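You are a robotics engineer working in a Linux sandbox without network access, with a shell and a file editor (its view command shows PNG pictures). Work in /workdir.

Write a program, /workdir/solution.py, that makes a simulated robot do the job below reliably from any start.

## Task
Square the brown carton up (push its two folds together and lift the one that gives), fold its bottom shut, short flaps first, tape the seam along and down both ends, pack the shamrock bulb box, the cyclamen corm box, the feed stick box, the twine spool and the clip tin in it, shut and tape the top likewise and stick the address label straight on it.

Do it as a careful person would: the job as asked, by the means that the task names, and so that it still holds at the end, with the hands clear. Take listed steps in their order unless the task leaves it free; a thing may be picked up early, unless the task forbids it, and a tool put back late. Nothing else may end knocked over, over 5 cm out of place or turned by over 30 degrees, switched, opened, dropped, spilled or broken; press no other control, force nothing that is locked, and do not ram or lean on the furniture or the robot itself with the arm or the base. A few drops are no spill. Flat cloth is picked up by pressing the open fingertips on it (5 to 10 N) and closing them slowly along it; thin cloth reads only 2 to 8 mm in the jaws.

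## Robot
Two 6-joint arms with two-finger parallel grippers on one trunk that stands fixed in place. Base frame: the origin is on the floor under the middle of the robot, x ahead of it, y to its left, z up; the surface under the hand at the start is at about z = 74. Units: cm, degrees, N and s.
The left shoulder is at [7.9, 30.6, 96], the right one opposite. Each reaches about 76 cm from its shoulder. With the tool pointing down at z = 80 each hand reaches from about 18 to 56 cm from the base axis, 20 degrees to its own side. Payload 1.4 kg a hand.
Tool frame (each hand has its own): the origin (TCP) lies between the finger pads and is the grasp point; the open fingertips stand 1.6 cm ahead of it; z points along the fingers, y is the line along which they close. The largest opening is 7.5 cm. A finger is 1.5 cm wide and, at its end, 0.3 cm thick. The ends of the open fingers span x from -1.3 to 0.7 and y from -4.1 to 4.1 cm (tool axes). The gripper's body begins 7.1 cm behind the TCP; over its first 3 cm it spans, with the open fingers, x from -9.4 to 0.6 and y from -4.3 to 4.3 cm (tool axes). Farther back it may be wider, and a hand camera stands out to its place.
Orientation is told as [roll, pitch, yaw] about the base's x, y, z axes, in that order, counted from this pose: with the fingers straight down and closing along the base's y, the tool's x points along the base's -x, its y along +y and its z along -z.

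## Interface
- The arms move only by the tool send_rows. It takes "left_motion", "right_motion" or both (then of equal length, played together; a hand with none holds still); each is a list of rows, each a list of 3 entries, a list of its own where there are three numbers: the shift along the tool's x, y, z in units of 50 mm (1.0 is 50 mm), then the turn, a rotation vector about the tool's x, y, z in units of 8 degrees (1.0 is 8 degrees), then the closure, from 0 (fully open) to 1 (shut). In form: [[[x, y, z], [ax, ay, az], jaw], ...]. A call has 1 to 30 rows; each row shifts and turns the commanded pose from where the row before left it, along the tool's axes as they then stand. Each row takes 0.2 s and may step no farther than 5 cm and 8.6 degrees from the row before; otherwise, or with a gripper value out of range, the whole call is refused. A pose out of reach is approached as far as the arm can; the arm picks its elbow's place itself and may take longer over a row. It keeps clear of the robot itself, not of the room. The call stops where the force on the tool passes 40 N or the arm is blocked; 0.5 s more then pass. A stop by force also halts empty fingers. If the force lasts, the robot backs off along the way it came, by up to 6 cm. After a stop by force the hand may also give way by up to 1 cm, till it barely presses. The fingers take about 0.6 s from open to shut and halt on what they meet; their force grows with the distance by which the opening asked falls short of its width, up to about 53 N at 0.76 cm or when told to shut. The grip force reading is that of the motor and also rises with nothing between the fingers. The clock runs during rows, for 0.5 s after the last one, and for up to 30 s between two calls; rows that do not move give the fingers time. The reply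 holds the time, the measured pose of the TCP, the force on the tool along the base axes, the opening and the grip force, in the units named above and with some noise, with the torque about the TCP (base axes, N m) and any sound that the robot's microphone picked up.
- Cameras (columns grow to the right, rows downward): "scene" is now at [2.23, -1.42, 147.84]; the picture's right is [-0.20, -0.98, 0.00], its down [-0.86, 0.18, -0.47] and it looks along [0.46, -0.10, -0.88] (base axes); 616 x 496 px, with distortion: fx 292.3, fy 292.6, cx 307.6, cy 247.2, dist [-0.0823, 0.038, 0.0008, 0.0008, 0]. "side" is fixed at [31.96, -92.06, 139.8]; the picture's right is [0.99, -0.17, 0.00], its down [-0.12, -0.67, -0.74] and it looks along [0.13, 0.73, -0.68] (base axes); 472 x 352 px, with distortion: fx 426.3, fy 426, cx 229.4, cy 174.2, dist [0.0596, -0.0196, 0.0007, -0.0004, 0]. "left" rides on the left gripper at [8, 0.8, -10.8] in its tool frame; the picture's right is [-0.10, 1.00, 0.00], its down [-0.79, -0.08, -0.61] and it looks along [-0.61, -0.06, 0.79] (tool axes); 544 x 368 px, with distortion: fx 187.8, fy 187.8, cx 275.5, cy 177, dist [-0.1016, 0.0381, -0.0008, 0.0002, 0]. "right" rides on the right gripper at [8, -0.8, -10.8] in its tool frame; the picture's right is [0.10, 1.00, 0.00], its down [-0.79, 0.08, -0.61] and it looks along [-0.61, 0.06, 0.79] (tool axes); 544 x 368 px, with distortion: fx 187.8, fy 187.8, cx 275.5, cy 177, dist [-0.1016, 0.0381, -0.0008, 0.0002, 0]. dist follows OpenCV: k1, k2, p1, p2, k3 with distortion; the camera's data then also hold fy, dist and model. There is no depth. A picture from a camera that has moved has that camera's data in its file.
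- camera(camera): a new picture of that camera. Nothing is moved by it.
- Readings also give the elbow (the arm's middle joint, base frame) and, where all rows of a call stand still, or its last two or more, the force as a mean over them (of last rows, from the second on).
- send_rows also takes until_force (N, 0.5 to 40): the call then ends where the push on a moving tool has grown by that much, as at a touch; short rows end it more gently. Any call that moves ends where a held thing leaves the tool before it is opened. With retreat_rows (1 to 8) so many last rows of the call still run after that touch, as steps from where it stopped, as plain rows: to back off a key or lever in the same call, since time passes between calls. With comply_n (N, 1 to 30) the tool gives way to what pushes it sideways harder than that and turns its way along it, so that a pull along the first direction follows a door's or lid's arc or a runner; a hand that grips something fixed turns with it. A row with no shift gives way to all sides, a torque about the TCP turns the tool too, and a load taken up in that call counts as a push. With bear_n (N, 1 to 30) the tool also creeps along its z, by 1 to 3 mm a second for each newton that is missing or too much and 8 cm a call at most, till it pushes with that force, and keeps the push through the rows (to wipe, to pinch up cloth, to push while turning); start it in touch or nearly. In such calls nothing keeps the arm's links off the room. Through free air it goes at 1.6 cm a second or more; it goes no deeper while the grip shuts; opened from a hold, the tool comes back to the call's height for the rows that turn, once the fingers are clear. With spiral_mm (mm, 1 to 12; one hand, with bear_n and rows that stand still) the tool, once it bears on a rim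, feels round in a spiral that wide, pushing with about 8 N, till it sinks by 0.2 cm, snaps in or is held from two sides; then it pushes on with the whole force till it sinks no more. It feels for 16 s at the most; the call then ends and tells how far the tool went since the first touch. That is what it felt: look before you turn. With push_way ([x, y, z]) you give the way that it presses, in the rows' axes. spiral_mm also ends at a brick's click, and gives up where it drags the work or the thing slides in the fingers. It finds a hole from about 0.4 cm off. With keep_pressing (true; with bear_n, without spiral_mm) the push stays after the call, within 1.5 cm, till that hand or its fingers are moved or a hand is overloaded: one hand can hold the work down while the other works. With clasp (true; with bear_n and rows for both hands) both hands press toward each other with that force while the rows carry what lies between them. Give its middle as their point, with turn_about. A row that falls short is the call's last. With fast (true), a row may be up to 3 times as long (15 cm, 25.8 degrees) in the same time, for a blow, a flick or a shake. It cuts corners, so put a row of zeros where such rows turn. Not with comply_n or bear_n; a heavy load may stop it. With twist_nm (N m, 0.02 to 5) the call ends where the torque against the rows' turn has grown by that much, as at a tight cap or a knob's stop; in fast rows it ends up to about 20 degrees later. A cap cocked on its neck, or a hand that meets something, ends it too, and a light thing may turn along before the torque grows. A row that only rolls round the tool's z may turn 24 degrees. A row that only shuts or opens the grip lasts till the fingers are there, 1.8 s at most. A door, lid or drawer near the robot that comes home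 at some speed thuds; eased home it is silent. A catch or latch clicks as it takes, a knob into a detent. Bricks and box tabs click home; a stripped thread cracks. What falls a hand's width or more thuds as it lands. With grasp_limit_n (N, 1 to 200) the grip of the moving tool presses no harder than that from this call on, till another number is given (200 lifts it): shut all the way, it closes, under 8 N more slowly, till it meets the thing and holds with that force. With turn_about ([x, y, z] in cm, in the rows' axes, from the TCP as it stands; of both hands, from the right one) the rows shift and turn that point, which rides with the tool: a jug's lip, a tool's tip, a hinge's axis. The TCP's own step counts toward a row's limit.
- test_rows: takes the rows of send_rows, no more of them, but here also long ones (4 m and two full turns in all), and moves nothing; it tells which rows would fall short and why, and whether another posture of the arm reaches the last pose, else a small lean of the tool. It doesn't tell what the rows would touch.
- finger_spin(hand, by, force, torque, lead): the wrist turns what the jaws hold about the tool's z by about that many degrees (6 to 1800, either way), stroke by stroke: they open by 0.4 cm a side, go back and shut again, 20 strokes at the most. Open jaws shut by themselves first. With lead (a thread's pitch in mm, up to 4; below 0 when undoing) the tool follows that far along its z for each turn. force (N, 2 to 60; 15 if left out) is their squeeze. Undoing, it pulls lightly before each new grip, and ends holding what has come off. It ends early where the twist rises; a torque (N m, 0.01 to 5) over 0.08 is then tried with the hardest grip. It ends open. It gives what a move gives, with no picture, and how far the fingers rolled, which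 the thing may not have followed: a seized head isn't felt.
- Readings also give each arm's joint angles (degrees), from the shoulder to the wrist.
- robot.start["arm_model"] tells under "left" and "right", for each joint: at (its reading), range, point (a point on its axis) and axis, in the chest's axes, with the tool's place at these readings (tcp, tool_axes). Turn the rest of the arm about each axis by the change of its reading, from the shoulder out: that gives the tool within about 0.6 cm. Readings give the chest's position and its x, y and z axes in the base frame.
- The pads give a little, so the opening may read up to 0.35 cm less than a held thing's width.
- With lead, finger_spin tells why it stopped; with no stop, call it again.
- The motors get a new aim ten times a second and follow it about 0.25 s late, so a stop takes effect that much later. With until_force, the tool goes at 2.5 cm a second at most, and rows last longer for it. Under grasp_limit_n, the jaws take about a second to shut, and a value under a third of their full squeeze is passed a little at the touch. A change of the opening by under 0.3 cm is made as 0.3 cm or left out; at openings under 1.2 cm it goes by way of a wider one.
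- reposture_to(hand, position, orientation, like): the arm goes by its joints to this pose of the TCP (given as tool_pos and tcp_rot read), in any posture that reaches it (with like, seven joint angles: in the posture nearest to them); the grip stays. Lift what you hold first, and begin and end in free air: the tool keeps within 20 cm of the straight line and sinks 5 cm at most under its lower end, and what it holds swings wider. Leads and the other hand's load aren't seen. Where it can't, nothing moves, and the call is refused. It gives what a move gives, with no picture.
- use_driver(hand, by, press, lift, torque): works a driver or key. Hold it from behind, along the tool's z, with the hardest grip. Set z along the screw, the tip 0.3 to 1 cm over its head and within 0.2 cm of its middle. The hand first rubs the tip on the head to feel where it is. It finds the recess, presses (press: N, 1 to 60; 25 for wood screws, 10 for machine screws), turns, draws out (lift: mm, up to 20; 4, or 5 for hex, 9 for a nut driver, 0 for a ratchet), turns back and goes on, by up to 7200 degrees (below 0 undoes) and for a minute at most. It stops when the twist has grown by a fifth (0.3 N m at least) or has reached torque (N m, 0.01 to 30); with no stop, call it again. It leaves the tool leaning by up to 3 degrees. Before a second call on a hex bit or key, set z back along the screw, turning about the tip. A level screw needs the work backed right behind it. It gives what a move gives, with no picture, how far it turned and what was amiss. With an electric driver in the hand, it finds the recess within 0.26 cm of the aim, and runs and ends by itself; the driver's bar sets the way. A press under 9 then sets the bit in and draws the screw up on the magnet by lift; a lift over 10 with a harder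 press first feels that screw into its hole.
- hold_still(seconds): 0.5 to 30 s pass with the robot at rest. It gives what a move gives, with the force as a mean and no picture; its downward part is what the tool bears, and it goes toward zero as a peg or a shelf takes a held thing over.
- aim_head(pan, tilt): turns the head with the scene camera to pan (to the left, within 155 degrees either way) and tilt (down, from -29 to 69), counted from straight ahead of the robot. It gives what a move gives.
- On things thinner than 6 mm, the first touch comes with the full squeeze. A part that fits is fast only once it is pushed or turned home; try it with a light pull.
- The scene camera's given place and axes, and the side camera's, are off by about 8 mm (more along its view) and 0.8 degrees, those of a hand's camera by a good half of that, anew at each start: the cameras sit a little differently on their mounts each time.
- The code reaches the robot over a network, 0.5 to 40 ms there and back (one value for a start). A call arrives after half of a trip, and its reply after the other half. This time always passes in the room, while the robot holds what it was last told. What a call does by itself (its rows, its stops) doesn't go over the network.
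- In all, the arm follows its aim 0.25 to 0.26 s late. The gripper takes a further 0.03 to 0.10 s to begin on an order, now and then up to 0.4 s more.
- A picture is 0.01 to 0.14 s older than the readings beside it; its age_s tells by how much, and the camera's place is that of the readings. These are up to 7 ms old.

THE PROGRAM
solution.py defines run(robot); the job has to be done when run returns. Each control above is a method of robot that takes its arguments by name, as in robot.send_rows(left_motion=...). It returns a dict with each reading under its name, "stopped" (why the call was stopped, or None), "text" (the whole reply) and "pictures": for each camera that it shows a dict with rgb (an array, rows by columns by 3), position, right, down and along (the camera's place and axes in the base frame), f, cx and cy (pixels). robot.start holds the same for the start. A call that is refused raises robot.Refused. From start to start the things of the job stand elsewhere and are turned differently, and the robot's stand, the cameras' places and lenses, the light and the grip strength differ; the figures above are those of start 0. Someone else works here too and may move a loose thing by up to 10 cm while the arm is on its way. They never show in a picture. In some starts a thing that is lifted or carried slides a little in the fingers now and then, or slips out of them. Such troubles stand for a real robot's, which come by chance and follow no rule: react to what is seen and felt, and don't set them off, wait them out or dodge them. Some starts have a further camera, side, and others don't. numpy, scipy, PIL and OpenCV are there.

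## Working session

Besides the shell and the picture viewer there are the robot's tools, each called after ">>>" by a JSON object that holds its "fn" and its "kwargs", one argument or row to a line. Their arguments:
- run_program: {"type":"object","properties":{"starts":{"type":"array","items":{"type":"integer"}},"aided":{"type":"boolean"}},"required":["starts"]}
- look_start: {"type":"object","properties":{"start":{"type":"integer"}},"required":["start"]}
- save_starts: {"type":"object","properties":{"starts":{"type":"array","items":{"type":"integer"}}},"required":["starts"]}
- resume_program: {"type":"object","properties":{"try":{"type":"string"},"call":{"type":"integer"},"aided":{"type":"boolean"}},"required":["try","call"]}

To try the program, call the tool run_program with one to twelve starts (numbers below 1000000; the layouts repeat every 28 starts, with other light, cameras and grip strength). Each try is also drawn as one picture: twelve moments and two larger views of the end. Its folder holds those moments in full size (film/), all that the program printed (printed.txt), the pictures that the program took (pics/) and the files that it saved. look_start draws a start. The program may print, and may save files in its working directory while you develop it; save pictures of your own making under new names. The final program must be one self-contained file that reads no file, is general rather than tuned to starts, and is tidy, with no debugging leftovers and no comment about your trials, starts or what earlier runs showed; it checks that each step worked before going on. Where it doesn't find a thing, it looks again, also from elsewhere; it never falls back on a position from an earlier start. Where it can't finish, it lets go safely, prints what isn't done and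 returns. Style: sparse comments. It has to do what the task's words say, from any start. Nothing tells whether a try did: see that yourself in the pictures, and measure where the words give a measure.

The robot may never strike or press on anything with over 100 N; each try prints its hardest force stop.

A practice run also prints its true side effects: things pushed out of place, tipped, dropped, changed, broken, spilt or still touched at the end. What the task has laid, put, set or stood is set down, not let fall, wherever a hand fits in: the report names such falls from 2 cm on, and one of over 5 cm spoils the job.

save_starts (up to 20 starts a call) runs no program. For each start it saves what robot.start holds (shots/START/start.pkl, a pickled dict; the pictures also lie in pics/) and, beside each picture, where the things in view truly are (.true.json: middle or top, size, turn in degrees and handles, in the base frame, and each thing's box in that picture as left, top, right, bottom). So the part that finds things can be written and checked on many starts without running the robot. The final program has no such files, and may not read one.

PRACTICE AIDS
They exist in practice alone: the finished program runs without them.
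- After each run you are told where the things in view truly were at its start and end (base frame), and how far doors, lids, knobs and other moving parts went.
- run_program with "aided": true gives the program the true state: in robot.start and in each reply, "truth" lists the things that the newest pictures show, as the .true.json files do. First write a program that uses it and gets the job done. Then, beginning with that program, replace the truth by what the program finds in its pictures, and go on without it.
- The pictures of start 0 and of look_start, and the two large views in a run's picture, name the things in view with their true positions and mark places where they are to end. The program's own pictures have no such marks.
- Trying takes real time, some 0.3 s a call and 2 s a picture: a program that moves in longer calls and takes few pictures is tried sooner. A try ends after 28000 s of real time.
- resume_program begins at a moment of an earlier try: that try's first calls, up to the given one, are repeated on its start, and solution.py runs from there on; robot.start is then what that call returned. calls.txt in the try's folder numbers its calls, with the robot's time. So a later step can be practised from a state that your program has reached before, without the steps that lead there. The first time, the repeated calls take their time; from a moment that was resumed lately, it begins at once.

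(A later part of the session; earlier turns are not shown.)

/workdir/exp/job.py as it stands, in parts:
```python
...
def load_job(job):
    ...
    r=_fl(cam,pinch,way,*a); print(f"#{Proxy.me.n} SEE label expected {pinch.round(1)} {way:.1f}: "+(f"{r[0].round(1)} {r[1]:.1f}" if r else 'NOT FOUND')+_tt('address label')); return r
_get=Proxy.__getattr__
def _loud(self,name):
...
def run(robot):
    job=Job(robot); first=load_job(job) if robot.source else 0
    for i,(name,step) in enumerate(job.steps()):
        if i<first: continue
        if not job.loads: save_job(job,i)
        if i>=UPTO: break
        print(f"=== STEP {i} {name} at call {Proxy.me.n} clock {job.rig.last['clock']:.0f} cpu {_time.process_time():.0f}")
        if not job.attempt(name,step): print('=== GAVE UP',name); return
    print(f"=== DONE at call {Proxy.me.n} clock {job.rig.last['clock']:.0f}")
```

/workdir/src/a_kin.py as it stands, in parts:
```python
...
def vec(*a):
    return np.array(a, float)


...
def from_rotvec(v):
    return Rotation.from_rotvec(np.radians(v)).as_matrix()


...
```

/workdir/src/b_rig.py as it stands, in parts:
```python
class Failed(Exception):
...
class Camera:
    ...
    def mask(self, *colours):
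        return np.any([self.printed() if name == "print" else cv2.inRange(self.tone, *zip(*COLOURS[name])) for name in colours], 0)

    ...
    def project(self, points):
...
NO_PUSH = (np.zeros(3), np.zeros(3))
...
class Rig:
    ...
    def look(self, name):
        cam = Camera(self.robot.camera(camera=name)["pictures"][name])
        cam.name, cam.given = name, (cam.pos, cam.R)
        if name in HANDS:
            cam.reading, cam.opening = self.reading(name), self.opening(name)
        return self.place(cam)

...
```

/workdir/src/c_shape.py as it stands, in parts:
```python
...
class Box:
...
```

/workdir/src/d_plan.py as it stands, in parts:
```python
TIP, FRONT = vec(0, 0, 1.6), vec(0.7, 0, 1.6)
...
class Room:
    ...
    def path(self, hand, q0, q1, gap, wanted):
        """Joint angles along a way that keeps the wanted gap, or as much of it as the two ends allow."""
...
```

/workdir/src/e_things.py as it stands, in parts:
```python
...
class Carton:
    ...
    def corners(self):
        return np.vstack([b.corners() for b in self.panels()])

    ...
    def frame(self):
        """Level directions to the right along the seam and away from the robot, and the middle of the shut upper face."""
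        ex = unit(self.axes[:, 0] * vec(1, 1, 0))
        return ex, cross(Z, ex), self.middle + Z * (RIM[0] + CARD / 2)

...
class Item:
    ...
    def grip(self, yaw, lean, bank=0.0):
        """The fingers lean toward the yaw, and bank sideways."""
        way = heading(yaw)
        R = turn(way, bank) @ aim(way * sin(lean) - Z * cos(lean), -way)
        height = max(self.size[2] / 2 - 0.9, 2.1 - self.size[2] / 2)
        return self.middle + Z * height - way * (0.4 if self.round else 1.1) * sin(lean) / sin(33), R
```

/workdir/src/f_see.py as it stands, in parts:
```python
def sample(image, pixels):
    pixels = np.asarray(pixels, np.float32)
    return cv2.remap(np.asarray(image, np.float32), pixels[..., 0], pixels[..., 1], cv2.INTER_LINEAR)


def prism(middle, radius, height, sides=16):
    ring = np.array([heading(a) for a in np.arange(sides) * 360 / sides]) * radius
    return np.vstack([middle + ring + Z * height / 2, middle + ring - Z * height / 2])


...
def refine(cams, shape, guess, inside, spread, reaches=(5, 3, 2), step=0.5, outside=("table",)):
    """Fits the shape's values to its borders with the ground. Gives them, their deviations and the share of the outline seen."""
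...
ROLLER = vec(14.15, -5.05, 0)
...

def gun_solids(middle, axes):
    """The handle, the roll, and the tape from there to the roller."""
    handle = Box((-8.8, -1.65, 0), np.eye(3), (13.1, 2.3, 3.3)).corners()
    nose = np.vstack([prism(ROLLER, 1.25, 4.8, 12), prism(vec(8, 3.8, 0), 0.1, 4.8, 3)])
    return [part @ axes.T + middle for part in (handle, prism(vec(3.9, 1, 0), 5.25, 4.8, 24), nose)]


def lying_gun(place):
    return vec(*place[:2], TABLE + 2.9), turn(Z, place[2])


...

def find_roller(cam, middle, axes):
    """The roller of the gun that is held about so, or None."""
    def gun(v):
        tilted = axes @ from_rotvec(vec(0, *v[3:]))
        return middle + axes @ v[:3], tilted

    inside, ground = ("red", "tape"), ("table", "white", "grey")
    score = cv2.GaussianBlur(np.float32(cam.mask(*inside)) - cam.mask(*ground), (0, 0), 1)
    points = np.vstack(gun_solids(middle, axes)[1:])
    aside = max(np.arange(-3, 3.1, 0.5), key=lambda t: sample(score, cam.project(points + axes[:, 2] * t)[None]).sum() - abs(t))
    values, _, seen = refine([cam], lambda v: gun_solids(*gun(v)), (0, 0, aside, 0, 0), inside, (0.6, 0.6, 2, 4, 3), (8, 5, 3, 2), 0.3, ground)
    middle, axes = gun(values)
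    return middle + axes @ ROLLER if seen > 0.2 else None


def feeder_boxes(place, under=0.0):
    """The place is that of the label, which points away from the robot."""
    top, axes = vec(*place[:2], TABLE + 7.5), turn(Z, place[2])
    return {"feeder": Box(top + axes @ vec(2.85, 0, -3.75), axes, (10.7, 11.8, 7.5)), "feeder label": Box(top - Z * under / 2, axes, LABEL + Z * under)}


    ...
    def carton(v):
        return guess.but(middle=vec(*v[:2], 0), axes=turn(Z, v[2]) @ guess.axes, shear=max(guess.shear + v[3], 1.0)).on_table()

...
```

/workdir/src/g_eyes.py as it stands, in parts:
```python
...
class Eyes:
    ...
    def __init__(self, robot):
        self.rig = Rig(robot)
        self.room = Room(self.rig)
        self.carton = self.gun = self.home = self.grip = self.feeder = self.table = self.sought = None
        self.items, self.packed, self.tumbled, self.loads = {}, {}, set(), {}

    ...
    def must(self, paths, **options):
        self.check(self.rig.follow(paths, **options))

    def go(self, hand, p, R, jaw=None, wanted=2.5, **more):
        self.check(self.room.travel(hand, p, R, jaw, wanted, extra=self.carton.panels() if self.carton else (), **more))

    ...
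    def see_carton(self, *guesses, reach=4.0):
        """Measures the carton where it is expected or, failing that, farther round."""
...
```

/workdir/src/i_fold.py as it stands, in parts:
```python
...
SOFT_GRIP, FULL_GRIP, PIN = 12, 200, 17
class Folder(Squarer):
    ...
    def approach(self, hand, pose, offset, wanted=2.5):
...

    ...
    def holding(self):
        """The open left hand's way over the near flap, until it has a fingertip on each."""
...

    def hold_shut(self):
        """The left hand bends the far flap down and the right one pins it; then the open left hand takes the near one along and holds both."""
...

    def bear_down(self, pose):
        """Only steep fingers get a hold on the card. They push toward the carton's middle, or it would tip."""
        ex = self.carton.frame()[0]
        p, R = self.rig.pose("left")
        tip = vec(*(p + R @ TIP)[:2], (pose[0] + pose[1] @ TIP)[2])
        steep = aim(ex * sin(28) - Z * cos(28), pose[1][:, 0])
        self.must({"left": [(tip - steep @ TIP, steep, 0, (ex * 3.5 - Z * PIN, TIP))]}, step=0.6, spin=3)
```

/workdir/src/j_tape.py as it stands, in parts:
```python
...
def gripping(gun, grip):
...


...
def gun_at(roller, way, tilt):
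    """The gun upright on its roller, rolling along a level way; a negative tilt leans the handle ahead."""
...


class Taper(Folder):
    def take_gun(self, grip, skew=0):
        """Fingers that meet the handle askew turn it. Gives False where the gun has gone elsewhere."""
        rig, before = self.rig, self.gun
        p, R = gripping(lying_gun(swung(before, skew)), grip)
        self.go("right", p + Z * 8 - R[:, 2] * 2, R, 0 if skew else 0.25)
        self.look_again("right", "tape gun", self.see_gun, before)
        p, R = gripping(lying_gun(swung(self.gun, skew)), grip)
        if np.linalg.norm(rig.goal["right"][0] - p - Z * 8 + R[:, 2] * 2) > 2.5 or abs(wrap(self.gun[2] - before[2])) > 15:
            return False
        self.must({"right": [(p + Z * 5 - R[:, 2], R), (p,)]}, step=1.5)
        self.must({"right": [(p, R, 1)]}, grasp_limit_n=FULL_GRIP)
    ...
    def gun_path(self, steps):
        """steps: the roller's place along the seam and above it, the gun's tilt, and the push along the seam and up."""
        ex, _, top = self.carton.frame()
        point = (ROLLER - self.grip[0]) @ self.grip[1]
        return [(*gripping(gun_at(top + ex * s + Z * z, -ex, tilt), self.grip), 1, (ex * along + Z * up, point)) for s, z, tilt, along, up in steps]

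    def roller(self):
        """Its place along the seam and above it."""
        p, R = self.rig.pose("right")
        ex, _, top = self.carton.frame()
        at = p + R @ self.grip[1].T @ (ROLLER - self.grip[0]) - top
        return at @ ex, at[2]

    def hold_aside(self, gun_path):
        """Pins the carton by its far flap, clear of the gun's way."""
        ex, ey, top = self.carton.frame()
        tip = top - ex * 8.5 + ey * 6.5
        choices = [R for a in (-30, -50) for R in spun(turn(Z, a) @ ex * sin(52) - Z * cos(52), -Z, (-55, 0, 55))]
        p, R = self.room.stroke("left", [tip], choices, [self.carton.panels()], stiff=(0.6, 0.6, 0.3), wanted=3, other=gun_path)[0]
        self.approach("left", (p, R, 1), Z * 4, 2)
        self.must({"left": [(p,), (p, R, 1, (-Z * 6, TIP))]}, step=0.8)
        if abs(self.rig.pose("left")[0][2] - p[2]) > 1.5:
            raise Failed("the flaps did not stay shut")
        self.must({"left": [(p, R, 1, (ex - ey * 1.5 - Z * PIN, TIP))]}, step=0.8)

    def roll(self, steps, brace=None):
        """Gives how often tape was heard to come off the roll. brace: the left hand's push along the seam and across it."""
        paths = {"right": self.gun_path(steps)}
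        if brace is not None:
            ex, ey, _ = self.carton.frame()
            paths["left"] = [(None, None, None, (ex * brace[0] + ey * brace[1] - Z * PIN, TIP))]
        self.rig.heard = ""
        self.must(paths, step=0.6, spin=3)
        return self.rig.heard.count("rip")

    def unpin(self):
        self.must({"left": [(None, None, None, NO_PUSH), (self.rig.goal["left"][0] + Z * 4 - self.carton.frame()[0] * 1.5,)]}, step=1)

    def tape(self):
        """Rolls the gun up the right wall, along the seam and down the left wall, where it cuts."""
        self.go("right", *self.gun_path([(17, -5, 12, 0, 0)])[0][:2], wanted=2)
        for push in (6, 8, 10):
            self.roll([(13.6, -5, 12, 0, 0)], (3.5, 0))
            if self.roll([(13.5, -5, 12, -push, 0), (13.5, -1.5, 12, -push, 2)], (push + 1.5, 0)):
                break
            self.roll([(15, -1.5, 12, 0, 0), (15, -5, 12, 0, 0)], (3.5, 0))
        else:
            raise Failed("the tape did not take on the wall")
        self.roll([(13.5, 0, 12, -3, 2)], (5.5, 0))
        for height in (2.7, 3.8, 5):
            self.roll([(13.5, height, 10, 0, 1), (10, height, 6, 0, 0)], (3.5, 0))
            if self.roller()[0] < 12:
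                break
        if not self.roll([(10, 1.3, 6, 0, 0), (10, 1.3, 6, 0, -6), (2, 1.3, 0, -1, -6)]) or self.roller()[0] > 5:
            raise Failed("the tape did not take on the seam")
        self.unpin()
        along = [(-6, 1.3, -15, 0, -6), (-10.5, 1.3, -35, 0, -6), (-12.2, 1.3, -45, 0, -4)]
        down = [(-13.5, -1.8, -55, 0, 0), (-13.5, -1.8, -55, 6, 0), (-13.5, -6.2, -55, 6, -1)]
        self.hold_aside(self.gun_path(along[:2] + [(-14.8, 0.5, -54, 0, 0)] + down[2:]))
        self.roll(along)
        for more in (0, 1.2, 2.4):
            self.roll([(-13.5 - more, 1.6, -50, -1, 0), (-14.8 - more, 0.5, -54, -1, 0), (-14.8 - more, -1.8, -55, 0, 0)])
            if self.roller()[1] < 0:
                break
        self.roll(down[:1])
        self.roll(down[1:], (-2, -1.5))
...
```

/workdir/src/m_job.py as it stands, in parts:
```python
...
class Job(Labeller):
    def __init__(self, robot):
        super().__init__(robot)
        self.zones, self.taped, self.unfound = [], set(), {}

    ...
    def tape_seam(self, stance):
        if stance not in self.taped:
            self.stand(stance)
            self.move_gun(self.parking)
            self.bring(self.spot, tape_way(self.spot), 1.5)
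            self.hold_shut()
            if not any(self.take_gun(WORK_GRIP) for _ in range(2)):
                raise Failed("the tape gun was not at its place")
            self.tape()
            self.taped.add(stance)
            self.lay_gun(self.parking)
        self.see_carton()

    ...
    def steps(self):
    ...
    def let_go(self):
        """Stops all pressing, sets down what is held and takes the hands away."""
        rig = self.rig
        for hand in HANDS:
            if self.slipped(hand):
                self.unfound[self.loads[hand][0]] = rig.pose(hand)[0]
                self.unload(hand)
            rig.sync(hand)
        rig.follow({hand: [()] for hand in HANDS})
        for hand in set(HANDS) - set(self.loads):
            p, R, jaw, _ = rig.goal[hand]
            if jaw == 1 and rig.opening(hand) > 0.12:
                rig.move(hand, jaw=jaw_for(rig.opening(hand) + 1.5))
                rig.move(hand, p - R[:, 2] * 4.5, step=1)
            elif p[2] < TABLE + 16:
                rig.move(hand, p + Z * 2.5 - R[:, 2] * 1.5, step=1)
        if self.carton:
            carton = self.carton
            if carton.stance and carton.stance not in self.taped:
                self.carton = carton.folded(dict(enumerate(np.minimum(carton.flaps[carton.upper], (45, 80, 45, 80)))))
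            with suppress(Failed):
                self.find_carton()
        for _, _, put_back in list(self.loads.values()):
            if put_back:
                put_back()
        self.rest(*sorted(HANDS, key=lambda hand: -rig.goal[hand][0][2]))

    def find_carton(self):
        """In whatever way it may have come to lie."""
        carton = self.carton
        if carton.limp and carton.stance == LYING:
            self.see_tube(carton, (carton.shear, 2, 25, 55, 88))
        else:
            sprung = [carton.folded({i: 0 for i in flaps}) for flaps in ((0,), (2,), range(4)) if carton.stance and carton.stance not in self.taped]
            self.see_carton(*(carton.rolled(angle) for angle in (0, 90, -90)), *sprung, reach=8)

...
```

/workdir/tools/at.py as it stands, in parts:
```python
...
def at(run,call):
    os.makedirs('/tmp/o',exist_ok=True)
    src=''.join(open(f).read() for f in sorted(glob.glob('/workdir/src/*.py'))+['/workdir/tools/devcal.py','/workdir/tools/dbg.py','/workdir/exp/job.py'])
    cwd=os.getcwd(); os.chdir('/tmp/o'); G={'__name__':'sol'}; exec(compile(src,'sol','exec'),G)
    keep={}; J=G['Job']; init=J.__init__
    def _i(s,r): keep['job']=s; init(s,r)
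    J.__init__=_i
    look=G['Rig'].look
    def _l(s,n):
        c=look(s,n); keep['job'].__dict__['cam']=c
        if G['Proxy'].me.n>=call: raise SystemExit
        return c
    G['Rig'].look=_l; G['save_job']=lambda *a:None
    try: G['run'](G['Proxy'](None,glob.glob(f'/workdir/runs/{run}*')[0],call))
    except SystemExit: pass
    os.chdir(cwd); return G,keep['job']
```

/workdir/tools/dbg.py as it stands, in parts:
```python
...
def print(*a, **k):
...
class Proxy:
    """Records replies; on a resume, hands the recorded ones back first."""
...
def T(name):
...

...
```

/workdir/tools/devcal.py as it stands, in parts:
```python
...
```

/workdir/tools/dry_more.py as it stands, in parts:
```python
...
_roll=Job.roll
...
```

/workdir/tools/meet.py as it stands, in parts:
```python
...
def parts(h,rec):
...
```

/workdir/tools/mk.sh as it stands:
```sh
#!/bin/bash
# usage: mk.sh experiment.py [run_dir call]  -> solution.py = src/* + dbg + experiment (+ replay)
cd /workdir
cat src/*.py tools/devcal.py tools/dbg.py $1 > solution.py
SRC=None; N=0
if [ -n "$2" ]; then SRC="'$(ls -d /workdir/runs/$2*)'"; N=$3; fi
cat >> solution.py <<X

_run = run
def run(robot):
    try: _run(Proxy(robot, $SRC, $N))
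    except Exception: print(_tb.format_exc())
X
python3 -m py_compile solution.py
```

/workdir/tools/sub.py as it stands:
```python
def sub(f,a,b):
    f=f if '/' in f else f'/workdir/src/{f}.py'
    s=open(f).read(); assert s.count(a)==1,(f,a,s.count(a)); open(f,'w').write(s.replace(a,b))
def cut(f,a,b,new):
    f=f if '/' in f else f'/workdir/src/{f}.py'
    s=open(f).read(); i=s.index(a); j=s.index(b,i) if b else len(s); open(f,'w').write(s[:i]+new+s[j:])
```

```bash
cd /workdir && cp -r src old/src17 && python3 - <<'E'
import sys; sys.path.insert(0,'tools')
from sub import *
s=open('src/f_see.py').read()
a=s.index('def gun_solids'); b=s.index('def lying_gun')
s=s[:a]+'''def gun_solids(middle, axes):
    """The handle, the roll, the tape from there to the roller, and the side plate."""
    handle = Box((-8.8, -1.65, 0), np.eye(3), (13.1, 2.3, 3.3)).corners()
    nose = np.vstack([prism(ROLLER, 1.25, 4.8, 12), prism(vec(7, 4.8, 0), 0.1, 4.8, 3)])
    plate = np.vstack([prism(ROLLER - Z * 2.7, 1.25, 0.4, 12), prism(vec(-1.5, -1.65, -2.7), 2.2, 0.4, 8)])
    return [part @ axes.T + middle for part in (handle, prism(vec(3.9, 1, 0), 5.25, 4.8, 24), nose, plate)]


'''+s[b:]
a=s.index('def find_roller'); b=s.index('def feeder_boxes')
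s=s[:a]+'''def find_roller(cam, middle, axes):
    """The roller of the gun that is held about so, or None."""
    def gun(v):
        return middle + axes @ v[:3], axes @ from_rotvec(vec(0, *v[3:]))

    colours = ("warm", "card", "tape")
    score = cv2.GaussianBlur(np.float32(cam.mask(*colours)) - cam.mask("table"), (0, 0), 1)
    points = np.vstack(gun_solids(middle, axes)[1:])
    aside = max(np.arange(-3, 3.1, 0.5), key=lambda t: sample(score, cam.project(points + axes[:, 2] * t)[None]).sum() - abs(t))
    values, _, seen = refine([cam], lambda v: gun_solids(*gun(v))[1:], (1, 0, aside, 0, 0), colours, (0.8, 0.6, 2, 4, 3), (8, 5, 3, 2), 0.3)
    place, turned = gun(values)
    return place + turned @ ROLLER if seen > 0.3 else None


'''+s[b:]
open('src/f_see.py','w').write(s)

s=open('src/j_tape.py').read()
s=s.replace('''class Taper(Folder):
''','''class Taper(Folder):
    aside = 0.0

''')
s=s.replace('''        ex, _, top = self.carton.frame()
        point = (ROLLER - self.grip[0]) @ self.grip[1]
        return [(*gripping(gun_at(top + ex * s + Z * z, -ex, tilt), self.grip), 1, (ex * along + Z * up, point)) for s, z, tilt, along, up in steps]
''','''        ex, ey, top = self.carton.frame()
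        point = (ROLLER - self.grip[0]) @ self.grip[1]
        return [(*gripping(gun_at(top + ex * s + ey * self.aside + Z * z, -ex, tilt), self.grip), 1, (ex * along + Z * up, point))
                for s, z, tilt, along, up in steps]

    def held_gun(self):
        p, R = self.rig.pose("right")
        axes = R @ self.grip[1].T
        return p - axes @ self.grip[0], axes
''')
s=s.replace('''        p, R = self.rig.pose("right")
        ex, _, top = self.carton.frame()
        at = p + R @ self.grip[1].T @ (ROLLER - self.grip[0]) - top
        return at @ ex, at[2]
''','''        (middle, axes), (ex, _, top) = self.held_gun(), self.carton.frame()
        at = middle + axes @ ROLLER - top
        return at @ ex, at[2]

    def line_up(self):
        """Holds the gun where the head sees its roller, and sets its way over the seam."""
        self.aside = 0.0
        for s, z in ((19.5, -1), (21, 2), (18, 4)):
            self.go("right", *self.gun_path([(s, z, 12, 0, 0)])[0][:2], wanted=2)
            roller = find_roller(self.rig.look("scene"), *self.held_gun())
            if roller is not None:
                _, ey, top = self.carton.frame()
                self.aside = np.clip((top - roller) @ ey, -3, 3)
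                return
''')
a=s.index('    def roll(self')
s=s[:a]+'''    def roll(self, steps, brace=None):
        """Gives what was heard: a rip for each inch of tape, and a snap where it parts. brace: the left hand's push along the seam and across it."""
        paths = {"right": self.gun_path(steps)}
        if brace is not None:
            ex, ey, _ = self.carton.frame()
            paths["left"] = [(None, None, None, (ex * brace[0] + ey * brace[1] - Z * PIN, TIP))]
        self.rig.heard = ""
        self.must(paths, step=0.6, spin=3)
        return self.rig.heard

    def unpin(self):
        self.must({"left": [(None, None, None, NO_PUSH), (self.rig.goal["left"][0] + Z * 4 - self.carton.frame()[0] * 1.5,)]}, step=1)

    def tape_up(self):
        """Up the right wall and over its edge."""
        self.roll([(17, -5, 12, 0, 0)])
        for push in (6, 8, 10):
            self.roll([(13.6, -5, 12, 0, 0)], (3.5, 0))
            if "rip" in self.roll([(13.5, -5, 12, -push, 0), (13.5, -1.5, 12, -push, 2)], (push + 1.5, 0)):
                break
            self.roll([(15, -1.5, 12, 0, 0), (15, -5, 12, 0, 0)], (3.5, 0))
        else:
            raise Failed("the tape did not take on the wall")
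        self.roll([(13.5, 0, 12, -3, 2)], (5.5, 0))
        for height in (2.7, 3.8, 5):
            self.roll([(13.5, height, 10, 0, 1), (10, height, 6, 0, 0)], (3.5, 0))
            if self.roller()[0] < 12:
                return

    def tape_along(self):
        """Gives whether the tape ran unbroken."""
        heard = self.roll([(10, 1.3, 6, 0, 0), (10, 1.3, 6, 0, -6), (2, 1.3, 0, -1, -6)])
        if "rip" not in heard or self.roller()[0] > 5:
            raise Failed("the tape did not take on the seam")
        self.tacked.add(self.carton.stance)
        self.unpin()
        along = [(-6, 1.3, -15, 0, -6), (-10.5, 1.3, -35, 0, -6), (-12.2, 1.3, -45, 0, -4)]
        self.hold_aside(self.gun_path(along[:2] + [(-14.8, 0.5, -54, 0, 0), (-13.5, -6.2, -55, 6, -1)]))
        heard += self.roll(along)
        return heard.count("rip") > 7 and "snap" not in heard

    def tape_down(self):
        """Down the left wall, where tipping the gun cuts the tape. Gives whether it took there."""
        for more in (0, 1.2, 2.4):
            self.roll([(-13.5 - more, 1.6, -50, -1, 0), (-14.8 - more, 0.5, -54, -1, 0), (-14.8 - more, -1.8, -55, 0, 0)])
            if self.roller()[1] < 0:
                break
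        heard = self.roll([(-13.5, -1.8, -55, 0, 0)])
        heard += self.roll([(-13.5, -1.8, -55, 6, 0), (-13.5, -6.2, -55, 6, -1)], (-2, -1.5))
        heard += self.roll([(-13.5, -6.2, -42, 5, 0), (-14, -6.2, -28, 4, 0)], (-1.5, -1.5))
        heard += self.roll([(-14.2, -6.2, -28, 0, 0), (-18, -5, -28, 0, 0), (-19, 4, -28, 0, 0)], (1, -1.5))
        self.unpin()
        return "rip" in heard and "snap" in heard

    def tape(self):
        self.line_up()
        self.tape_up()
        if not all((self.tape_along(), self.tape_down())):
            raise Failed("the tape does not run all the way")
        self.taped.add(self.carton.stance)
'''
open('src/j_tape.py','w').write(s)

sub('i_fold','''    def bear_down(self, pose):''','''    def hold_down(self):
        """Pins flaps that some tape already keeps shut."""
        pose = self.holding()[-1]
        self.approach("left", pose, Z * 4, 1.5)
        self.must({"left": [pose[:3]]}, step=0.6)
        self.bear_down(pose)
        self.see_carton()

    def bear_down(self, pose):''')
sub('g_eyes','''        self.items, self.packed, self.tumbled, self.loads = {}, {}, set(), {}''','''        self.items, self.packed, self.loads = {}, {}, {}
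        self.tumbled, self.tacked, self.taped = set(), set(), set()''')
sub('m_job','''        self.zones, self.taped, self.unfound = [], set(), {}''','''        self.zones, self.unfound = [], {}''')
sub('m_job','''            self.hold_shut()
''','''            (self.hold_down if stance in self.tacked else self.hold_shut)()
''')
sub('m_job','''            self.taped.add(stance)
''','')
sub('m_job','''            if carton.stance and carton.stance not in self.taped:''','''            if carton.stance and carton.stance not in self.tacked:''')
sub('m_job','''if carton.stance and carton.stance not in self.taped]''','''if carton.stance and carton.stance not in self.tacked]''')
s=open('exp/job.py').read()
s=s.replace("_get=Proxy.__getattr__","""_fr=find_roller
def find_roller(cam,middle,axes):
    r=_fr(cam,middle,axes); j=_JOB[0]; ex,ey,top=j.carton.frame(); F=np.column_stack([ex,ey,Z]); t=T('red tape gun')
    print(f"#{Proxy.me.n} SEE roller model {((middle+axes@ROLLER-top)@F).round(1)} seen {None if r is None else ((r-top)@F).round(1)} middle {((middle-top)@F).round(1)}"+(f" TRUE {((vec(*t['centre'])-top)@F).round(1)}" if t else '')); return r
_JOB=[]
_get=Proxy.__getattr__""")
s=s.replace("job=Job(robot); first=load_job(job) if robot.source else 0","job=Job(robot); _JOB.append(job); first=load_job(job) if robot.source else 0; job.tacked|=job.taped")
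open('exp/job.py','w').write(s)
E
cat src/k_pack.py; cat tools/dryall.sh; ls tools
```

```text
# Along the seam, across it, the end toward which the fingers lean, and their leans: three for boxes, two for round things.
SLOTS = [(6.5, -3.3, 1, (31, 35, 27)), (6.4, 2.3, 1, (31, 35, 27)), (-6.4, 2.3, -1, (31, 35, 27)), (-6.4, -3.4, -1, (34, 37)), (-0.7, -3.4, -1, (0, 5))]
LEANS = (0, 15, 30, 40, 50)


def slots_for(item, free):
    return [slot for slot in (SLOTS[3:] if item.name in ROUND else SLOTS[:3]) if slot in free]


class Packer(Taper):
    def fit(self, hand, item):
        """A function that tells how well the hand fits at the item: positive where it reaches and is clear."""
        arm = self.rig.arms[hand]
        gaps = self.room.checker(hand, min(7.5, item.size[1] + 2.2), ("table", "item " + item.name), self.carton.panels(), ())
        overhead = self.room.boxes["feeder label"].distance(item.rim()).min()

        def merit(yaw, lean, bank=0.0):
            p, R = item.grip(yaw, lean, bank)
            spare = min(arm.reach(p + Z * up, R) for up in (0, 5)) - 8
            return spare if spare < 0 else min(spare / 5, 2.5, gaps(arm.joints(p, R))[1].min() - 0.4, 3 * overhead - 1)
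        return merit

    def pick(self, hand, item, yaw, lean, bank=0.0):
        """Gives False where the item has gone elsewhere or stays behind."""
        rig, room, name = self.rig, self.room, item.name
        p, R = item.grip(yaw, lean, bank)
        skew = 0 if item.round else abs(wrap(yaw - item.yaw, 180))
        jaw = jaw_for(item.size[1] + 2.2 + skew / 10)
        self.go(hand, p + Z * 7, R, jaw, 2)
        self.look_again(hand, name, partial(self.see_item, name), item.middle)
        seen = self.items[name]
        turned = 0 if item.round else wrap(seen.yaw - item.yaw, 180)
        p, R = seen.grip(yaw + turned, lean, bank)
        if np.linalg.norm(rig.goal[hand][0] - p - Z * 7) > 2 or abs(turned) > 12:
            return False
        self.must({hand: [(p + Z * 4.5, R), (p,)]}, step=1.2)
        self.must({hand: [(p, R, 1)]}, grasp_limit_n=SOFT_GRIP)
        if not -0.8 < rig.opening(hand) - item.size[1] < 0.9 + skew / 12 + abs(bank) / 15:
            self.must({hand: [(p, R, jaw), (p + Z * 7,)]}, step=2)
            self.tumbled.add(name)
            return False
        room.forget("item " + name)
        self.take_up(hand, name, (seen.box().corners() - p) @ R, partial(self.set_down, hand, seen, p, R))
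        self.must({hand: [(p + Z * 5,)]}, step=1.5)
        return True

    def release(self, hand, item):
        self.unload(hand)
        self.note(item)
        self.must({hand: [(None, None, jaw_for(self.rig.opening(hand) + 1.2))]})

    def set_down(self, hand, item, p, R):
        self.go(hand, p + Z * 5, R, wanted=2)
        self.must({hand: [(p - Z * 0.3,), ()]}, step=0.8)
        self.release(hand, item)
        self.must({hand: [(p + Z * 7,)]}, step=2)

    def best_packing(self, item, slots):
        """Merit, slot, and the right hand's yaw and lean at the item."""
        merit = self.fit("right", item)
        options = [(merit(yaw, lean) - 0.3 * rank, slot, yaw, lean) for slot in slots for rank, lean in enumerate(slot[3]) for yaw in item.yaws()]
        return max(options, key=lambda option: option[0])

    def stow(self, item, slot, lean):
        """Lowers the held item along the carton's middle, then shifts it to its place."""
        rig, carton = self.rig, self.carton
        ex, ey, _ = carton.frame()
        placed = item.at(carton.middle + ex * slot[0] + ey * slot[1], bearing(ex * slot[2]), TABLE + 2 * CARD)
        p, R = placed.grip(placed.yaw, lean)
        foot = R.T @ (placed.middle - p - Z * placed.size[2] / 2)
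        p, R, _ = self.room.ease("right", p + R @ foot, R, foot, item.size[1] + 1, (2, 4, 6), wanted=1.0, skip=("table", "item"), extra=carton.panels(), other=())
        middle = p - ey * ((p - carton.middle) @ ey) * 0.8
        middle += ex * (np.clip((p - carton.middle) @ ex, -5, 5) - (p - carton.middle) @ ex)
        tips = [middle + Z * up for up in (21.5, 17, 12, 7)]
        poses = self.room.stroke("right", tips, [R], [carton.panels()] * 4, point=np.zeros(3), opening=item.size[1], wanted=1.5, other=())
        self.go("right", *poses[0], wanted=2)
        poses.append((p + Z * 4.5, R))
        if rig.follow({"right": poses[1:]}, step=1.5):
            rig.follow({"right": [(p - Z * 0.3,), ()]}, step=0.7)
        height = rig.pose("right")[0][2]
        if height < p[2] + 4.3 and not self.slipped("right"):
            self.packed[item.name] = slot
            self.release("right", placed)
        self.must({"right": [pose for pose in poses[:0:-1] if pose[0][2] > height] + poses[:1]}, step=2)
        if item.name not in self.packed:
            raise Failed(f"the {item.name} did not go in")

    def best_take(self, item, hands=HANDS, leans=LEANS):
        """Merit, hand, yaw, lean and bank."""
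        best = (-np.inf,)
        twists = [(0, 0)] if item.round else list(product((0, 10, -10, 20, -20), (0, 12, -12)))
        for hand in hands:
            merit = self.fit(hand, item)
            for lean, (skew, bank), yaw in product(leans, twists, item.yaws()):
                loss = abs(skew) / 16 + abs(bank) / 12 + lean / 100 + 0.3 * (hand == "right")
                if 2.5 - loss > best[0]:
                    best = max(best, (merit(yaw + skew, lean, bank) - loss, hand, yaw + skew, lean, bank))
        return best

    def neighbours(self, item):
        return [box for key, box in self.room.boxes.items() if key not in ("table", "item " + item.name)] + self.carton.panels()

    def free_place(self, item, take, zones, slots, space):
        """Outside the zones and, if it can be, where the right hand packs the item from."""
        _, hand, _, lean, bank = take
        others = self.neighbours(item)

        def gap(points):
            return min([box.distance(points).min() + 2.1 - space for box in others] + [zone.distance(points).min() for zone in zones])

        spots = [vec(x, y, TABLE + 2) for x in np.arange(self.table[0] + 3, 70, space + 0.4) for y in np.arange(self.table[1] - 3, -18, -space - 0.4)]
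        best = (-np.inf, None)
        for spot in sorted((s for s in spots if gap(s) > 4.2), key=lambda s: np.linalg.norm(s - shoulder("right"))):
            far = np.linalg.norm(spot - shoulder("right")) / 25
            if best[0] > 2.4 - far:
                break
            for there in (item.at(spot, to) for to in range(-180, 180, 20)):
                clear = gap(there.rim())
                if clear > 2.1 and self.room.boxes["table"].distance(there.rim() * (1, 1, 0) + Z * (TABLE - 4)).max() < -0.3:
                    merit = min(self.fit(hand, there)(there.yaw, lean, bank), 1.5, clear / 2.5)
                    if merit > -0.3 and merit + 1 - far > best[0]:
                        merit += np.clip(self.best_packing(there, slots[:1])[0], 0, 1) - far
                        best = max(best, (merit, there), key=lambda option: option[0])
        return best[1]

    def relay(self, item, zones, slots):
        takes = sorted((self.best_take(item, [hand], [lean]) for hand in HANDS for lean in LEANS), reverse=True)
        for space, take in product((2.1, 1), [take for take in takes if take[0] >= min(takes[0][0], 0.2)]):
            there = self.free_place(item, take, zones, slots, space)
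            if there:
                break
        else:
            raise Failed(f"no place was found to set the {item.name}")
        _, hand, yaw, lean, bank = take
        self.rest(HANDS[hand == "left"])
        if self.pick(hand, item, yaw, lean, bank):
            self.set_down(hand, there, *there.grip(there.yaw, lean, bank))
        self.rest("right")

    def drag(self, item):
        """Shifts an item that cannot be gripped to a better place, with a fingertip behind it or on it. Gives False if there is no way."""
        others = self.neighbours(item)
        now = np.array([box.distance(item.rim()).min() for box in others])
        for far, way in product((5, 8, 12, 16), map(heading, sorted(range(-180, 180, 20), key=lambda a: -abs(a)))):
            ends = item, item.at(item.middle + way * far, item.yaw)
            swept = np.vstack([item.rim() + way * s for s in np.arange(1, far + 0.5)])
            if self.room.boxes["table"].distance(swept * (1, 1, 0) + Z * (TABLE - 4)).max() > -1.5:
                continue
            if any(box.distance(swept).min() < min(gap, 1.5) for box, gap in zip(others, now)) or self.best_take(ends[1])[0] < 1:
                continue
            back, half = ((item.middle - item.rim()) @ way).max() + 1.3, item.size[2] / 2
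            styles = ((Z * half - way, (15, 30), 8, 1), (Z * (1.2 - half) - way * back, (20, 35, 55), 90, 0))
            for (offset, leans, play, press), hand in product(styles, HANDS):
                out = heading(bearing(item.middle - shoulder(hand)))
                choices = [R for lean in leans for R in spun(out * sin(lean) - Z * cos(lean), -Z, (0, 90, -90))]
                start, end = self.room.stroke(hand, [at.middle + offset for at in ends], choices, [self.carton.panels() + [at.box()] for at in ends],
                                              stiff=(0.6, 0.6, 0.3), wanted=1.5, play=play, skip=("item " + item.name,), other=())
                if self.room.cost < 3:
                    self.rest(HANDS[hand == "left"])
                    self.go(hand, start[0] + Z * 5, start[1], 1, 1.5)
                    down, pull = (-Z * 5 * press, TIP), ((way * 2 - Z * 5) * press, TIP)
                    self.must({hand: [start, (*start, 1, down), (*start, 1, pull), end, (*end, 1, NO_PUSH), (end[0] + Z * 5,)]}, step=0.7)
                    self.note(ends[1])
                    self.tumbled.add(item.name)
                    self.rest(hand)
                    self.seek(item.name, partial(self.see_item, item.name), ends[1].middle, far + 3)
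                    return True
        return False

    def shift_one(self, names, zones, free):
        """Moves the easiest of these items; where none can be had, one that lies next to them."""
        takes = sorted(((min(self.best_take(self.items[name])[0], 1) - self.items[name].middle[0] / 500, name) for name in names), reverse=True)
        merit, name = takes[0]
        if merit < 0.2:
            if any(self.drag(self.items[name]) for _, name in takes):
                return
            beside = [i for i in self.items.values() if i.name not in self.packed and np.linalg.norm(i.middle - self.items[name].middle) < 16]
            zones = zones + [Box(self.items[name].middle, np.eye(3), (16, 16, 16))]
            name = max(beside, key=lambda i: self.best_take(i)[0]).name
        item = self.items[name]
        self.relay(item, zones, slots_for(item, free))

    def in_the_way(self, zones, margin):
        return [name for name, item in self.items.items() if name not in self.packed and any(z.distance(item.rim()).min() < margin for z in zones)]

    def clear(self, zones, margin=1.7):
        """Gives True if anything had to be moved."""
        for count in range(12):
            blocking = self.in_the_way(zones, margin)
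            if not blocking:
                return count > 0
            self.shift_one(blocking, zones, SLOTS)
        raise Failed("the work place could not be cleared")

    def pack(self):
        for _ in range(24):
            free = [slot for slot in SLOTS if slot not in self.packed.values()]
            waiting = [name for name in ITEMS if name not in self.packed]
            if not waiting:
                self.room.forget("item")
                return
            options = [(self.best_packing(item, slots_for(item, free)), item) for item in map(self.items.get, waiting)]
            (merit, slot, yaw, lean), item = max(options, key=lambda option: option[0][0])
            if merit < 0.3:
                self.shift_one(waiting, [], free)
                continue
            self.rest("left")
            if self.pick("right", item, yaw, lean):
                self.stow(item, slot, lean)
                self.see_carton()
        raise Failed("not packed: " + ", ".join(waiting))
#!/bin/bash
cd /workdir; export OMP_NUM_THREADS=1 OPENBLAS_NUM_THREADS=1
L=${2:-"[n for n in range(28) if n not in (5,14)]"}
python3 tools/dry2.py "$L[::2]" $1 > /tmp/d0.txt 2>&1 & python3 tools/dry2.py "$L[1::2]" $1 > /tmp/d1.txt 2>&1; wait; cat /tmp/d0.txt /tmp/d1.txt
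at.py
ax.py
cal.py
clasp.py
dbg.py
devcal.py
drawlay.py
dry.py
dry2.py
dry_more.py
dryall.sh
grip.py
guns.txt
gunsearch.py
heard.py
inhand.py
last.sh
layouts.py
lg.sh
ls_starts.py
meet.py
mk.sh
mont.py
off.py
offline.sh
reach.py
rollfit.py
sc.sh
seg.sh
snd.py
sub.py
sum.sh
tables.pkl
tables.py
tr.sh
trace.py
vis.py
zoom.py
```

```bash
cd /workdir && cat tools/dry2.py tools/dry_more.py | cut -c1-220; nproc
```

```text
"""Kinematic dry run of the whole job with ideal perception: dry2.py layouts [-v] [upto step]"""
import sys,time,traceback
exec(open('/workdir/tools/vis.py').read())
TB=pickle.load(open('/workdir/tools/tables.pkl','rb'))
GUNS={1:(53.9,-45,-4),2:(61,-69,-14),9:(50,-55,7),13:(50,-69,10),20:(47,-73,29),23:(49,-53,29),4:(50,-49,10),5:(50,-49,10),14:(50,-49,10)}
import os
if os.path.exists('/workdir/tools/guns.txt'): GUNS.update({int(l.split()[0]):tuple(map(float,l.split()[1:4])) for l in open('/workdir/tools/guns.txt')})
V='-v' in sys.argv
class Fake:
    def __init__(s,start): s.start=dict(start); s.at={}; s.rows=0; s.calls=0
    def send_rows(s,**k):
        r=dict(J.rig.last); r.update(stopped=None,text=''); s.calls+=1
        for h in HANDS:
            if h+'_motion' in k:
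                p,R=s.at.get(h) or J.rig.cmd[h]; p=p.copy()
                for d,w,j in k[h+'_motion']:
                    p=p+R@np.array(d)*5; R=R@from_rotvec(np.array(w)*8)
                s.at[h]=(p,R); r[h+'_tool_pos']=p; r[h+'_tcp_rot']=to_rpy(R); r[h+'_opening']=max(7.5*(1-j),J.width if j==1 else 0); n=len(k[h+'_motion'])
        s.rows+=n; return r
    def hold_still(s,seconds): return J.rig.last
    def aim_head(s,pan,tilt): return J.rig.last
def where():
    return '/'.join([f.name for f in traceback.extract_stack() if f.filename=='<string>' and f.name not in ('must','follow','travel','stroke','approach','roll','go','<genexpr>','<listcomp>','play')][-2:])
def flag(kind,v):
    k=(STEP,where(),kind); FL[k]=max(FL.get(k,0),v)
class Dry(Job):
    width=0
    def survey(s):
        L=layout(N); tb=TB[N][0].copy(); tb[1]={12:30,27:35}.get(N,tb[1]); s.table=tb=np.round(tb/5)*5; fl=true_flat(N); s.carton=lying_carton(fl,heading(fl[2]),2)
        po=poster_box(TB[N][1] if N in (1,2,9,13,20,23) else vec(tb[0]+43,tb[1]-60,0))
        s.room.boxes={"table":table_box(*tb,8),"poster":Box(po.middle+po.axes[:,0],po.axes,po.half*2+(3,2,2))}
        t=L['address label']; s.feeder=vec(*t['centre'][:2],t['yaw']+90); s.room.boxes.update(feeder_boxes(s.feeder,7.5))
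        g=vec(*fl[:2],0)+heading(fl[2])*43+heading(fl[2]+90)*5
        s.gun=vec(*GUNS.get(N,(min(g[0],60),g[1],np.clip(fl[2]+100,-15,29)))); s.room.boxes.update(gun_boxes(s.gun))
        for k in ITEMS: s.note(Item(k,L[k]['centre'],L[k]['yaw'],ITEMS[k][1]))
        s.rest(*HANDS,poses=ASIDE)
    def seek(s,name,*a): s.width=ITEMS[name][1][1] if name in ITEMS else 2.3
    def see_gun(s,*a): return True
    def see_carton(s,*g,**k): s.carton=g[0] if g else s.carton; return s.carton
    def relay(s,item,*a):
        Job.relay(s,item,*a); NOTE.append(f"{item.name[:2]}>{s.items[item.name].middle[0]:.0f},{s.items[item.name].middle[1]:.0f}")
exec(open('/workdir/tools/dry_more.py').read())
Rig.look=lambda s,n:None
_stroke=Room.stroke
def stroke(s,hand,*a,**k):
    r=_stroke(s,hand,*a,**k)
    if s.cost>CT and 'opening_place' not in where() and 'drag' not in where(): flag('cost'+hand[0],s.cost)
    return r
Room.stroke=stroke; CT=12
_play=Rig.play
def play(s,tracks,options):
    for h,t in tracks.items():
        for p,R,j,push in t[::2]+t[-1:]:
            c=s.arms[h].command(p,R,push); r=reachable(h,*c,push[1]); e=np.linalg.norm(rotvec(c[1].T@r[1]))+5*np.linalg.norm(c[0]+c[1]@push[1]-r[0]-r[1]@push[1])
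            if e>4: flag('reach'+h[0],e)
            pts=np.vstack([*hand_points(round(max(7.5*(1-j),0),1)),J.room.held[h]])@R.T+p
            for k,b in J.room.boxes.items():
                d=b.distance(pts).min()
                if d<0.1 and k!='table' and not (k.startswith('gun') and 'gun' in where()) and not (k.startswith('feeder l') and 'label' in where()) and not (k.startswith('item') and (where().endswith('drag') or np.linal
    return _play(s,tracks,options)
Rig.play=play
upto=int(sys.argv[2]) if len(sys.argv)>2 and sys.argv[2].isdigit() else 99
for N in eval(sys.argv[1]):
    fake=Fake(pickle.load(open(f'/workdir/shots/{N}/start.pkl','rb'))); J=Dry(fake); FL={}; NOTE=[]; t0=time.time(); err=''
    try:
        for STEP,(name,f) in enumerate(J.steps()[:upto]): f(); NOTE+=['|'] if STEP==1 else []
    except Exception as e: err=f'FAIL {STEP} {e} '+'/'.join(f.name for f in traceback.extract_tb(e.__traceback__)[1:]) if isinstance(e,Failed) else traceback.format_exc()
    print(f"{N}: r{J.roll_spot} s{J.spot} p{J.pack_spot} {' '.join(NOTE)} {time.time()-t0:.0f}s",err)
    if FL: print('    ','; '.join(f"{k[0]}:{k[1]} {k[2]} {v:.{1 if v<5 else 0}f}" for k,v in FL.items()),flush=True)
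import warnings; warnings.simplefilter('ignore')
_path=Room.path
def path(s,hand,q0,q1,gap,wanted):
    try: return _path(s,hand,q0,q1,gap,wanted)
    except Failed:
        for q in (q0,q1):
            p,R=chain(hand,q)[2:]; pts=np.vstack([*hand_points(7.5*(1-J.rig.goal[hand][2]))])@R.T+p
            near=sorted((b.distance(pts).min().round(1),k) for k,b in list(s.boxes.items())+[(f'c{i}',b) for i,b in enumerate(J.carton.panels())])[:2]
            print('   path',hand,q.round(),p.round(),round(gap(q),1),[(float(a),b) for a,b in near])
        raise
Room.path=path

def slide(s,there): NOTE.append(f"slide{(there.middle-s.carton.middle)[:2].round()}{bearing(there.axes[:,0])-bearing(s.carton.axes[:,0]):.0f}"); Job.slide(s,there)
Dry.slide=slide

def drag(s,item):
    r=Job.drag(s,item); NOTE.append(f"drag-{item.name[:2]}{(s.items[item.name].middle-item.middle)[:2].round()}" if r else f"nodrag-{item.name[:2]}"); return r
Dry.drag=drag

def DBG(*a): NOTE.append(str(np.round(a,1)))

def _ot(s,flat,left,right,hover):
    s.must({"left":[left],"right":[(right[0][0]+flat.axes[:,0]*3,)]+right[1:]}); s.must({"right":[(right[3][0]+flat.axes[:,0]*4,right[3][1],1,NO_PUSH)]}); NOTE.append(f"[r{to_rpy(right[0][1])[2]:.0f} l{to_rpy(left[1])[2]
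Dry.crack=_ot

def _st(s,near,angles,free=()): return s.see_carton(lying_carton(near.wall(0)[0],near.axes[:,0],angles[0]))
Dry.roller_height=lambda s:-1
def _la(s,hand,name,see,near): s.width=ITEMS[name][1][1] if name in ITEMS else 2.3
Dry.look_again=_la
Dry.see_tube=_st
_tf=Job.take_flap
def _take_flap(s,i,pose): s.width=0.35; _tf(s,i,pose)
Dry.take_flap=_take_flap
_carry=Job.carry
def _c(s,place,way,roll=0,lift=1.2):
    s.width=0; _carry(s,place,way,roll,lift); NOTE.append('R' if roll else 'd')
Dry.carry=_c
def _stand_see(s,*g,**k):
    s.carton=g[0] if g else s.carton; return s.carton
_pose=Rig.pose
Rig.pose=lambda s,h: tuple(s.goal[h][:2]) if h in s.goal and not isinstance(s.goal[h],tuple) and s.last is not s.robot.start else _pose(s,h)

def find_label(cam,pinch,way,*a): return pinch,way
_roll=Job.roll
def _r(s,steps,brace=None): _roll(s,steps,brace); return 3
Dry.roll=_r

Fake.Refused=RuntimeError

def top_view(zones,name):
    W=np.full((520,800,3),255,np.uint8); px=lambda p:(int((50-p[1])*6),int((95-p[0])*6))
    def rect(b,col,th=1): cv2.polylines(W,[np.array([px(p) for p in cv2.convexHull(np.float32(b.corners()[:,:2]))[:,0]])],True,col,th)
    for k,b in J.room.boxes.items(): rect(b,(0,0,0),2); cv2.putText(W,k.replace('item ','')[:4],px(b.middle),0,.4,(0,0,0))
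    for b in J.carton.panels(): rect(b,(0,90,160))
    for z in zones: rect(z,(0,0,255))
    for y in (30,-30): cv2.circle(W,px((6,y)),4,(0,0,0),-1)
    cv2.imwrite(name,W)
_relay=Dry.relay
def _rl(s,item,zones,slots):
    try: return _relay(s,item,zones,slots)
    except Failed: top_view(zones,f'/workdir/v/top{N}.png'); raise
Dry.relay=_rl
2
```

```bash
cd /workdir && python3 - <<'E'
s=open('tools/dry_more.py').read()
s=s.replace("_roll(s,steps,brace); return 3","_roll(s,steps,brace); return 'rip'*5+('snap' if steps[-1][1]==4 else '')")
s+="\ndef find_roller(cam,middle,axes): return middle+axes@ROLLER\n"
open('tools/dry_more.py','w').write(s)
E
time tools/dryall.sh 99 "[1,4,10,12,13,15,16,20]" | cut -c1-420
```

```text
1: r[ 44. -17.] s[ 43.5 -17. ] p[ 41. -17.] cy>30,27 slide[-3. -0.]9 [r-68 l17] | d R d d d R R d sh>30,4 fe>30,4 cl>30,4 drag-tw[-1.  8.] tw>28,-0 d 45s 
     1:squaring_cost/bracing costl 44; 2:_c/carry hitl feeder l 0.7; 3:fold_flaps/fold_short reachr 4.6; 4:carry/clasp_plan costr 46; 4:tape_seam/hold_shut reachr 7; 4:tape_seam/take_gun reachr 6; 5:carry/clasp_plan costr 46; 8:carry/clasp_plan costl 13; 8:carry/clasp_plan costr 42; 8:hold_shut/pinch_poses costl 13; 8:tape_seam/hold_shut reachr 6; 8:tape_seam/take_gun reachr 6; 10:label/take_label hitl feeder 2.4; 10
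10: r[ 44. -23.] s[ 43.5 -24. ] p[ 41. -27.] cl>30,22 sh>40,22 fe>50,14 drag-cy[-5. -0.] cy>58,24 slide[-2.  3.]17 [r-69 l42] | d R d d d R R d cl>30,-8 cy>30,-6 d 57s 
     1:squaring_cost/bracing costl 116; 1:squaring_cost/cracking costr 47; 2:_c/carry hitl feeder l 0.2; 4:carry/clasp_plan costr 71; 4:tape_seam/hold_shut reachr 7; 4:tape_seam/take_gun reachr 6; 5:carry/clasp_plan costr 69; 5:landing_cost/clasp_plan costl 24; 8:carry/clasp_plan costl 13; 8:carry/clasp_plan costr 66; 8:tape_seam/hold_shut reachr 7; 8:tape_seam/take_gun reachr 6; 10:label/take_label hitl feeder 3.1; 
13: r[ 47. -27.] s[ 41. -17.] p[ 41. -25.] tw>33,2 sh>36,12 slide[-8.  0.]0 [r-70 l40] | d R d d d R R d cl>36,-3 fe>36,-3 drag-cy[-12.  -0.] cy>36,-3 d 48s 
     1:squaring_cost/bracing costl 169; 1:squaring_cost/cracking costr 40; 4:carry/clasp_plan costr 39; 4:_c/carry reachr 4.9; 4:tape_seam/hold_shut reachr 8; 4:tape_seam/take_gun reachr 8; 5:carry/clasp_plan costr 40; 5:landing_cost/clasp_plan costl 16; 8:carry/clasp_plan costr 34; 8:hold_shut/pinch_poses costl 14; 8:tape_seam/hold_shut reachr 7; 8:tape_seam/take_gun reachr 7; 10:label/take_label hitl feeder 3.2; 10
16: r[ 44. -18.] s[ 43.5 -19. ] p[ 41. -26.] cy>30,32 fe>53,22 [r-60 l50] | d R d d d R R d cy>33,-6 sh>30,-3 fe>30,-6 cl>30,-8 d 44s 
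     4:carry/clasp_plan costr 53; 4:tape_seam/hold_shut reachr 6; 4:tape_seam/take_gun reachr 6; 5:carry/clasp_plan costr 51; 5:_c/carry hitl feeder 0.4; 8:carry/clasp_plan costl 13; 8:carry/clasp_plan costr 50; 8:tape_seam/hold_shut reachr 6; 8:tape_seam/take_gun reachr 6; 10:label/take_label hitl feeder 3.0; 10:label/press_label reachr 6; 10:label/rest reachr 6
4: r[ 47. -17.] s[ 43.5 -17. ] p[ 41. -17.] cl>36,34 fe>36,24 [r-61 l50] | d R d d d R R d cl>36,4 sh>36,4 cy>36,4 tw>33,4 d 45s 
     3:fold_flaps/fold_short reachr 4.1; 4:carry/clasp_plan costr 46; 4:tape_seam/hold_shut reachr 7; 4:tape_seam/take_gun reachr 6; 5:carry/clasp_plan costr 46; 8:carry/clasp_plan costr 42; 8:hold_shut/pinch_poses costl 13; 8:tape_seam/hold_shut reachr 6; 8:tape_seam/take_gun reachr 6; 10:label/take_label hitl feeder 2.4; 10:label/press_label reachr 6; 10:label/rest reachr 6
12: r[ 52. -18.] s[ 45. -17.] p[ 43. -17.] sh>40,27 cy>50,4 [r-59 l1] | d R d d d R cl>66,22 R d sh>40,7 fe>40,7 tw>38,4 cl>40,4 drag-cy[-5. -0.] cy>40,4 d 52s 
     4:carry/clasp_plan costr 51; 4:tape_seam/hold_shut reachr 5; 4:tape_seam/take_gun reachr 4.8; 5:carry/clasp_plan costr 52; 5:landing_cost/clasp_plan costl 19; 5:_c/carry hitl feeder l 0.2; 8:carry/clasp_plan costr 49; 8:tape_seam/hold_shut reachr 4.5; 8:tape_seam/take_gun reachr 4.3; 10:label/take_label hitl feeder 3.2; 10:label/press_label reachr 6; 10:label/rest reachr 6
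15: r[ 47. -17.] s[ 43.5 -17. ] p[ 41. -17.] sh>48,24 cl>50,34 slide[-0.  3.]24 [r-58 l52] | d R d d d R R d fe>36,4 sh>36,4 cl>36,4 cy>36,4 tw>33,4 d 50s 
     1:squaring_cost/bracing costl 156; 3:fold_flaps/fold_short reachr 4.4; 4:carry/clasp_plan costr 46; 4:tape_seam/hold_shut reachr 7; 4:tape_seam/take_gun reachr 6; 5:carry/clasp_plan costr 46; 8:carry/clasp_plan costr 42; 8:hold_shut/pinch_poses costl 13; 8:tape_seam/hold_shut reachr 6; 8:tape_seam/take_gun reachr 6; 10:label/take_label hitl feeder 2.4; 10:label/press_label reachr 6; 10:label/rest reachr 6
20: r[ 44. -28.] s[ 41. -28.] p[ 41. -28.] sh>30,-0 cy>30,12 slide[-3. -1.]-21 [r-59 l27] | d R d d d R R d drag-cl[-4.  3.] cl>30,-10 d 44s 
     1:squaring_cost/cracking costr 72; 2:carry/clasp_plan costr 28; 2:carry/clasp_plan costl 14; 2:_c/carry hitl feeder l 0.9; 3:fold_flaps/fold_short reachr 4.1; 4:carry/clasp_plan costr 75; 4:_c/carry reachr 5; 4:tape_seam/hold_shut reachr 9; 4:tape_seam/take_gun reachr 9; 5:carry/clasp_plan costr 75; 5:_c/carry hitl feeder l 0.3; 8:carry/clasp_plan costr 67; 8:tape_seam/hold_shut reachr 8; 8:tape_seam/take_gun re
real	3m14.672s
user	6m22.618s
sys	0m1.237s
```

```bash
cd /workdir && tools/mk.sh exp/job.py
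```

```text
(no output)
```

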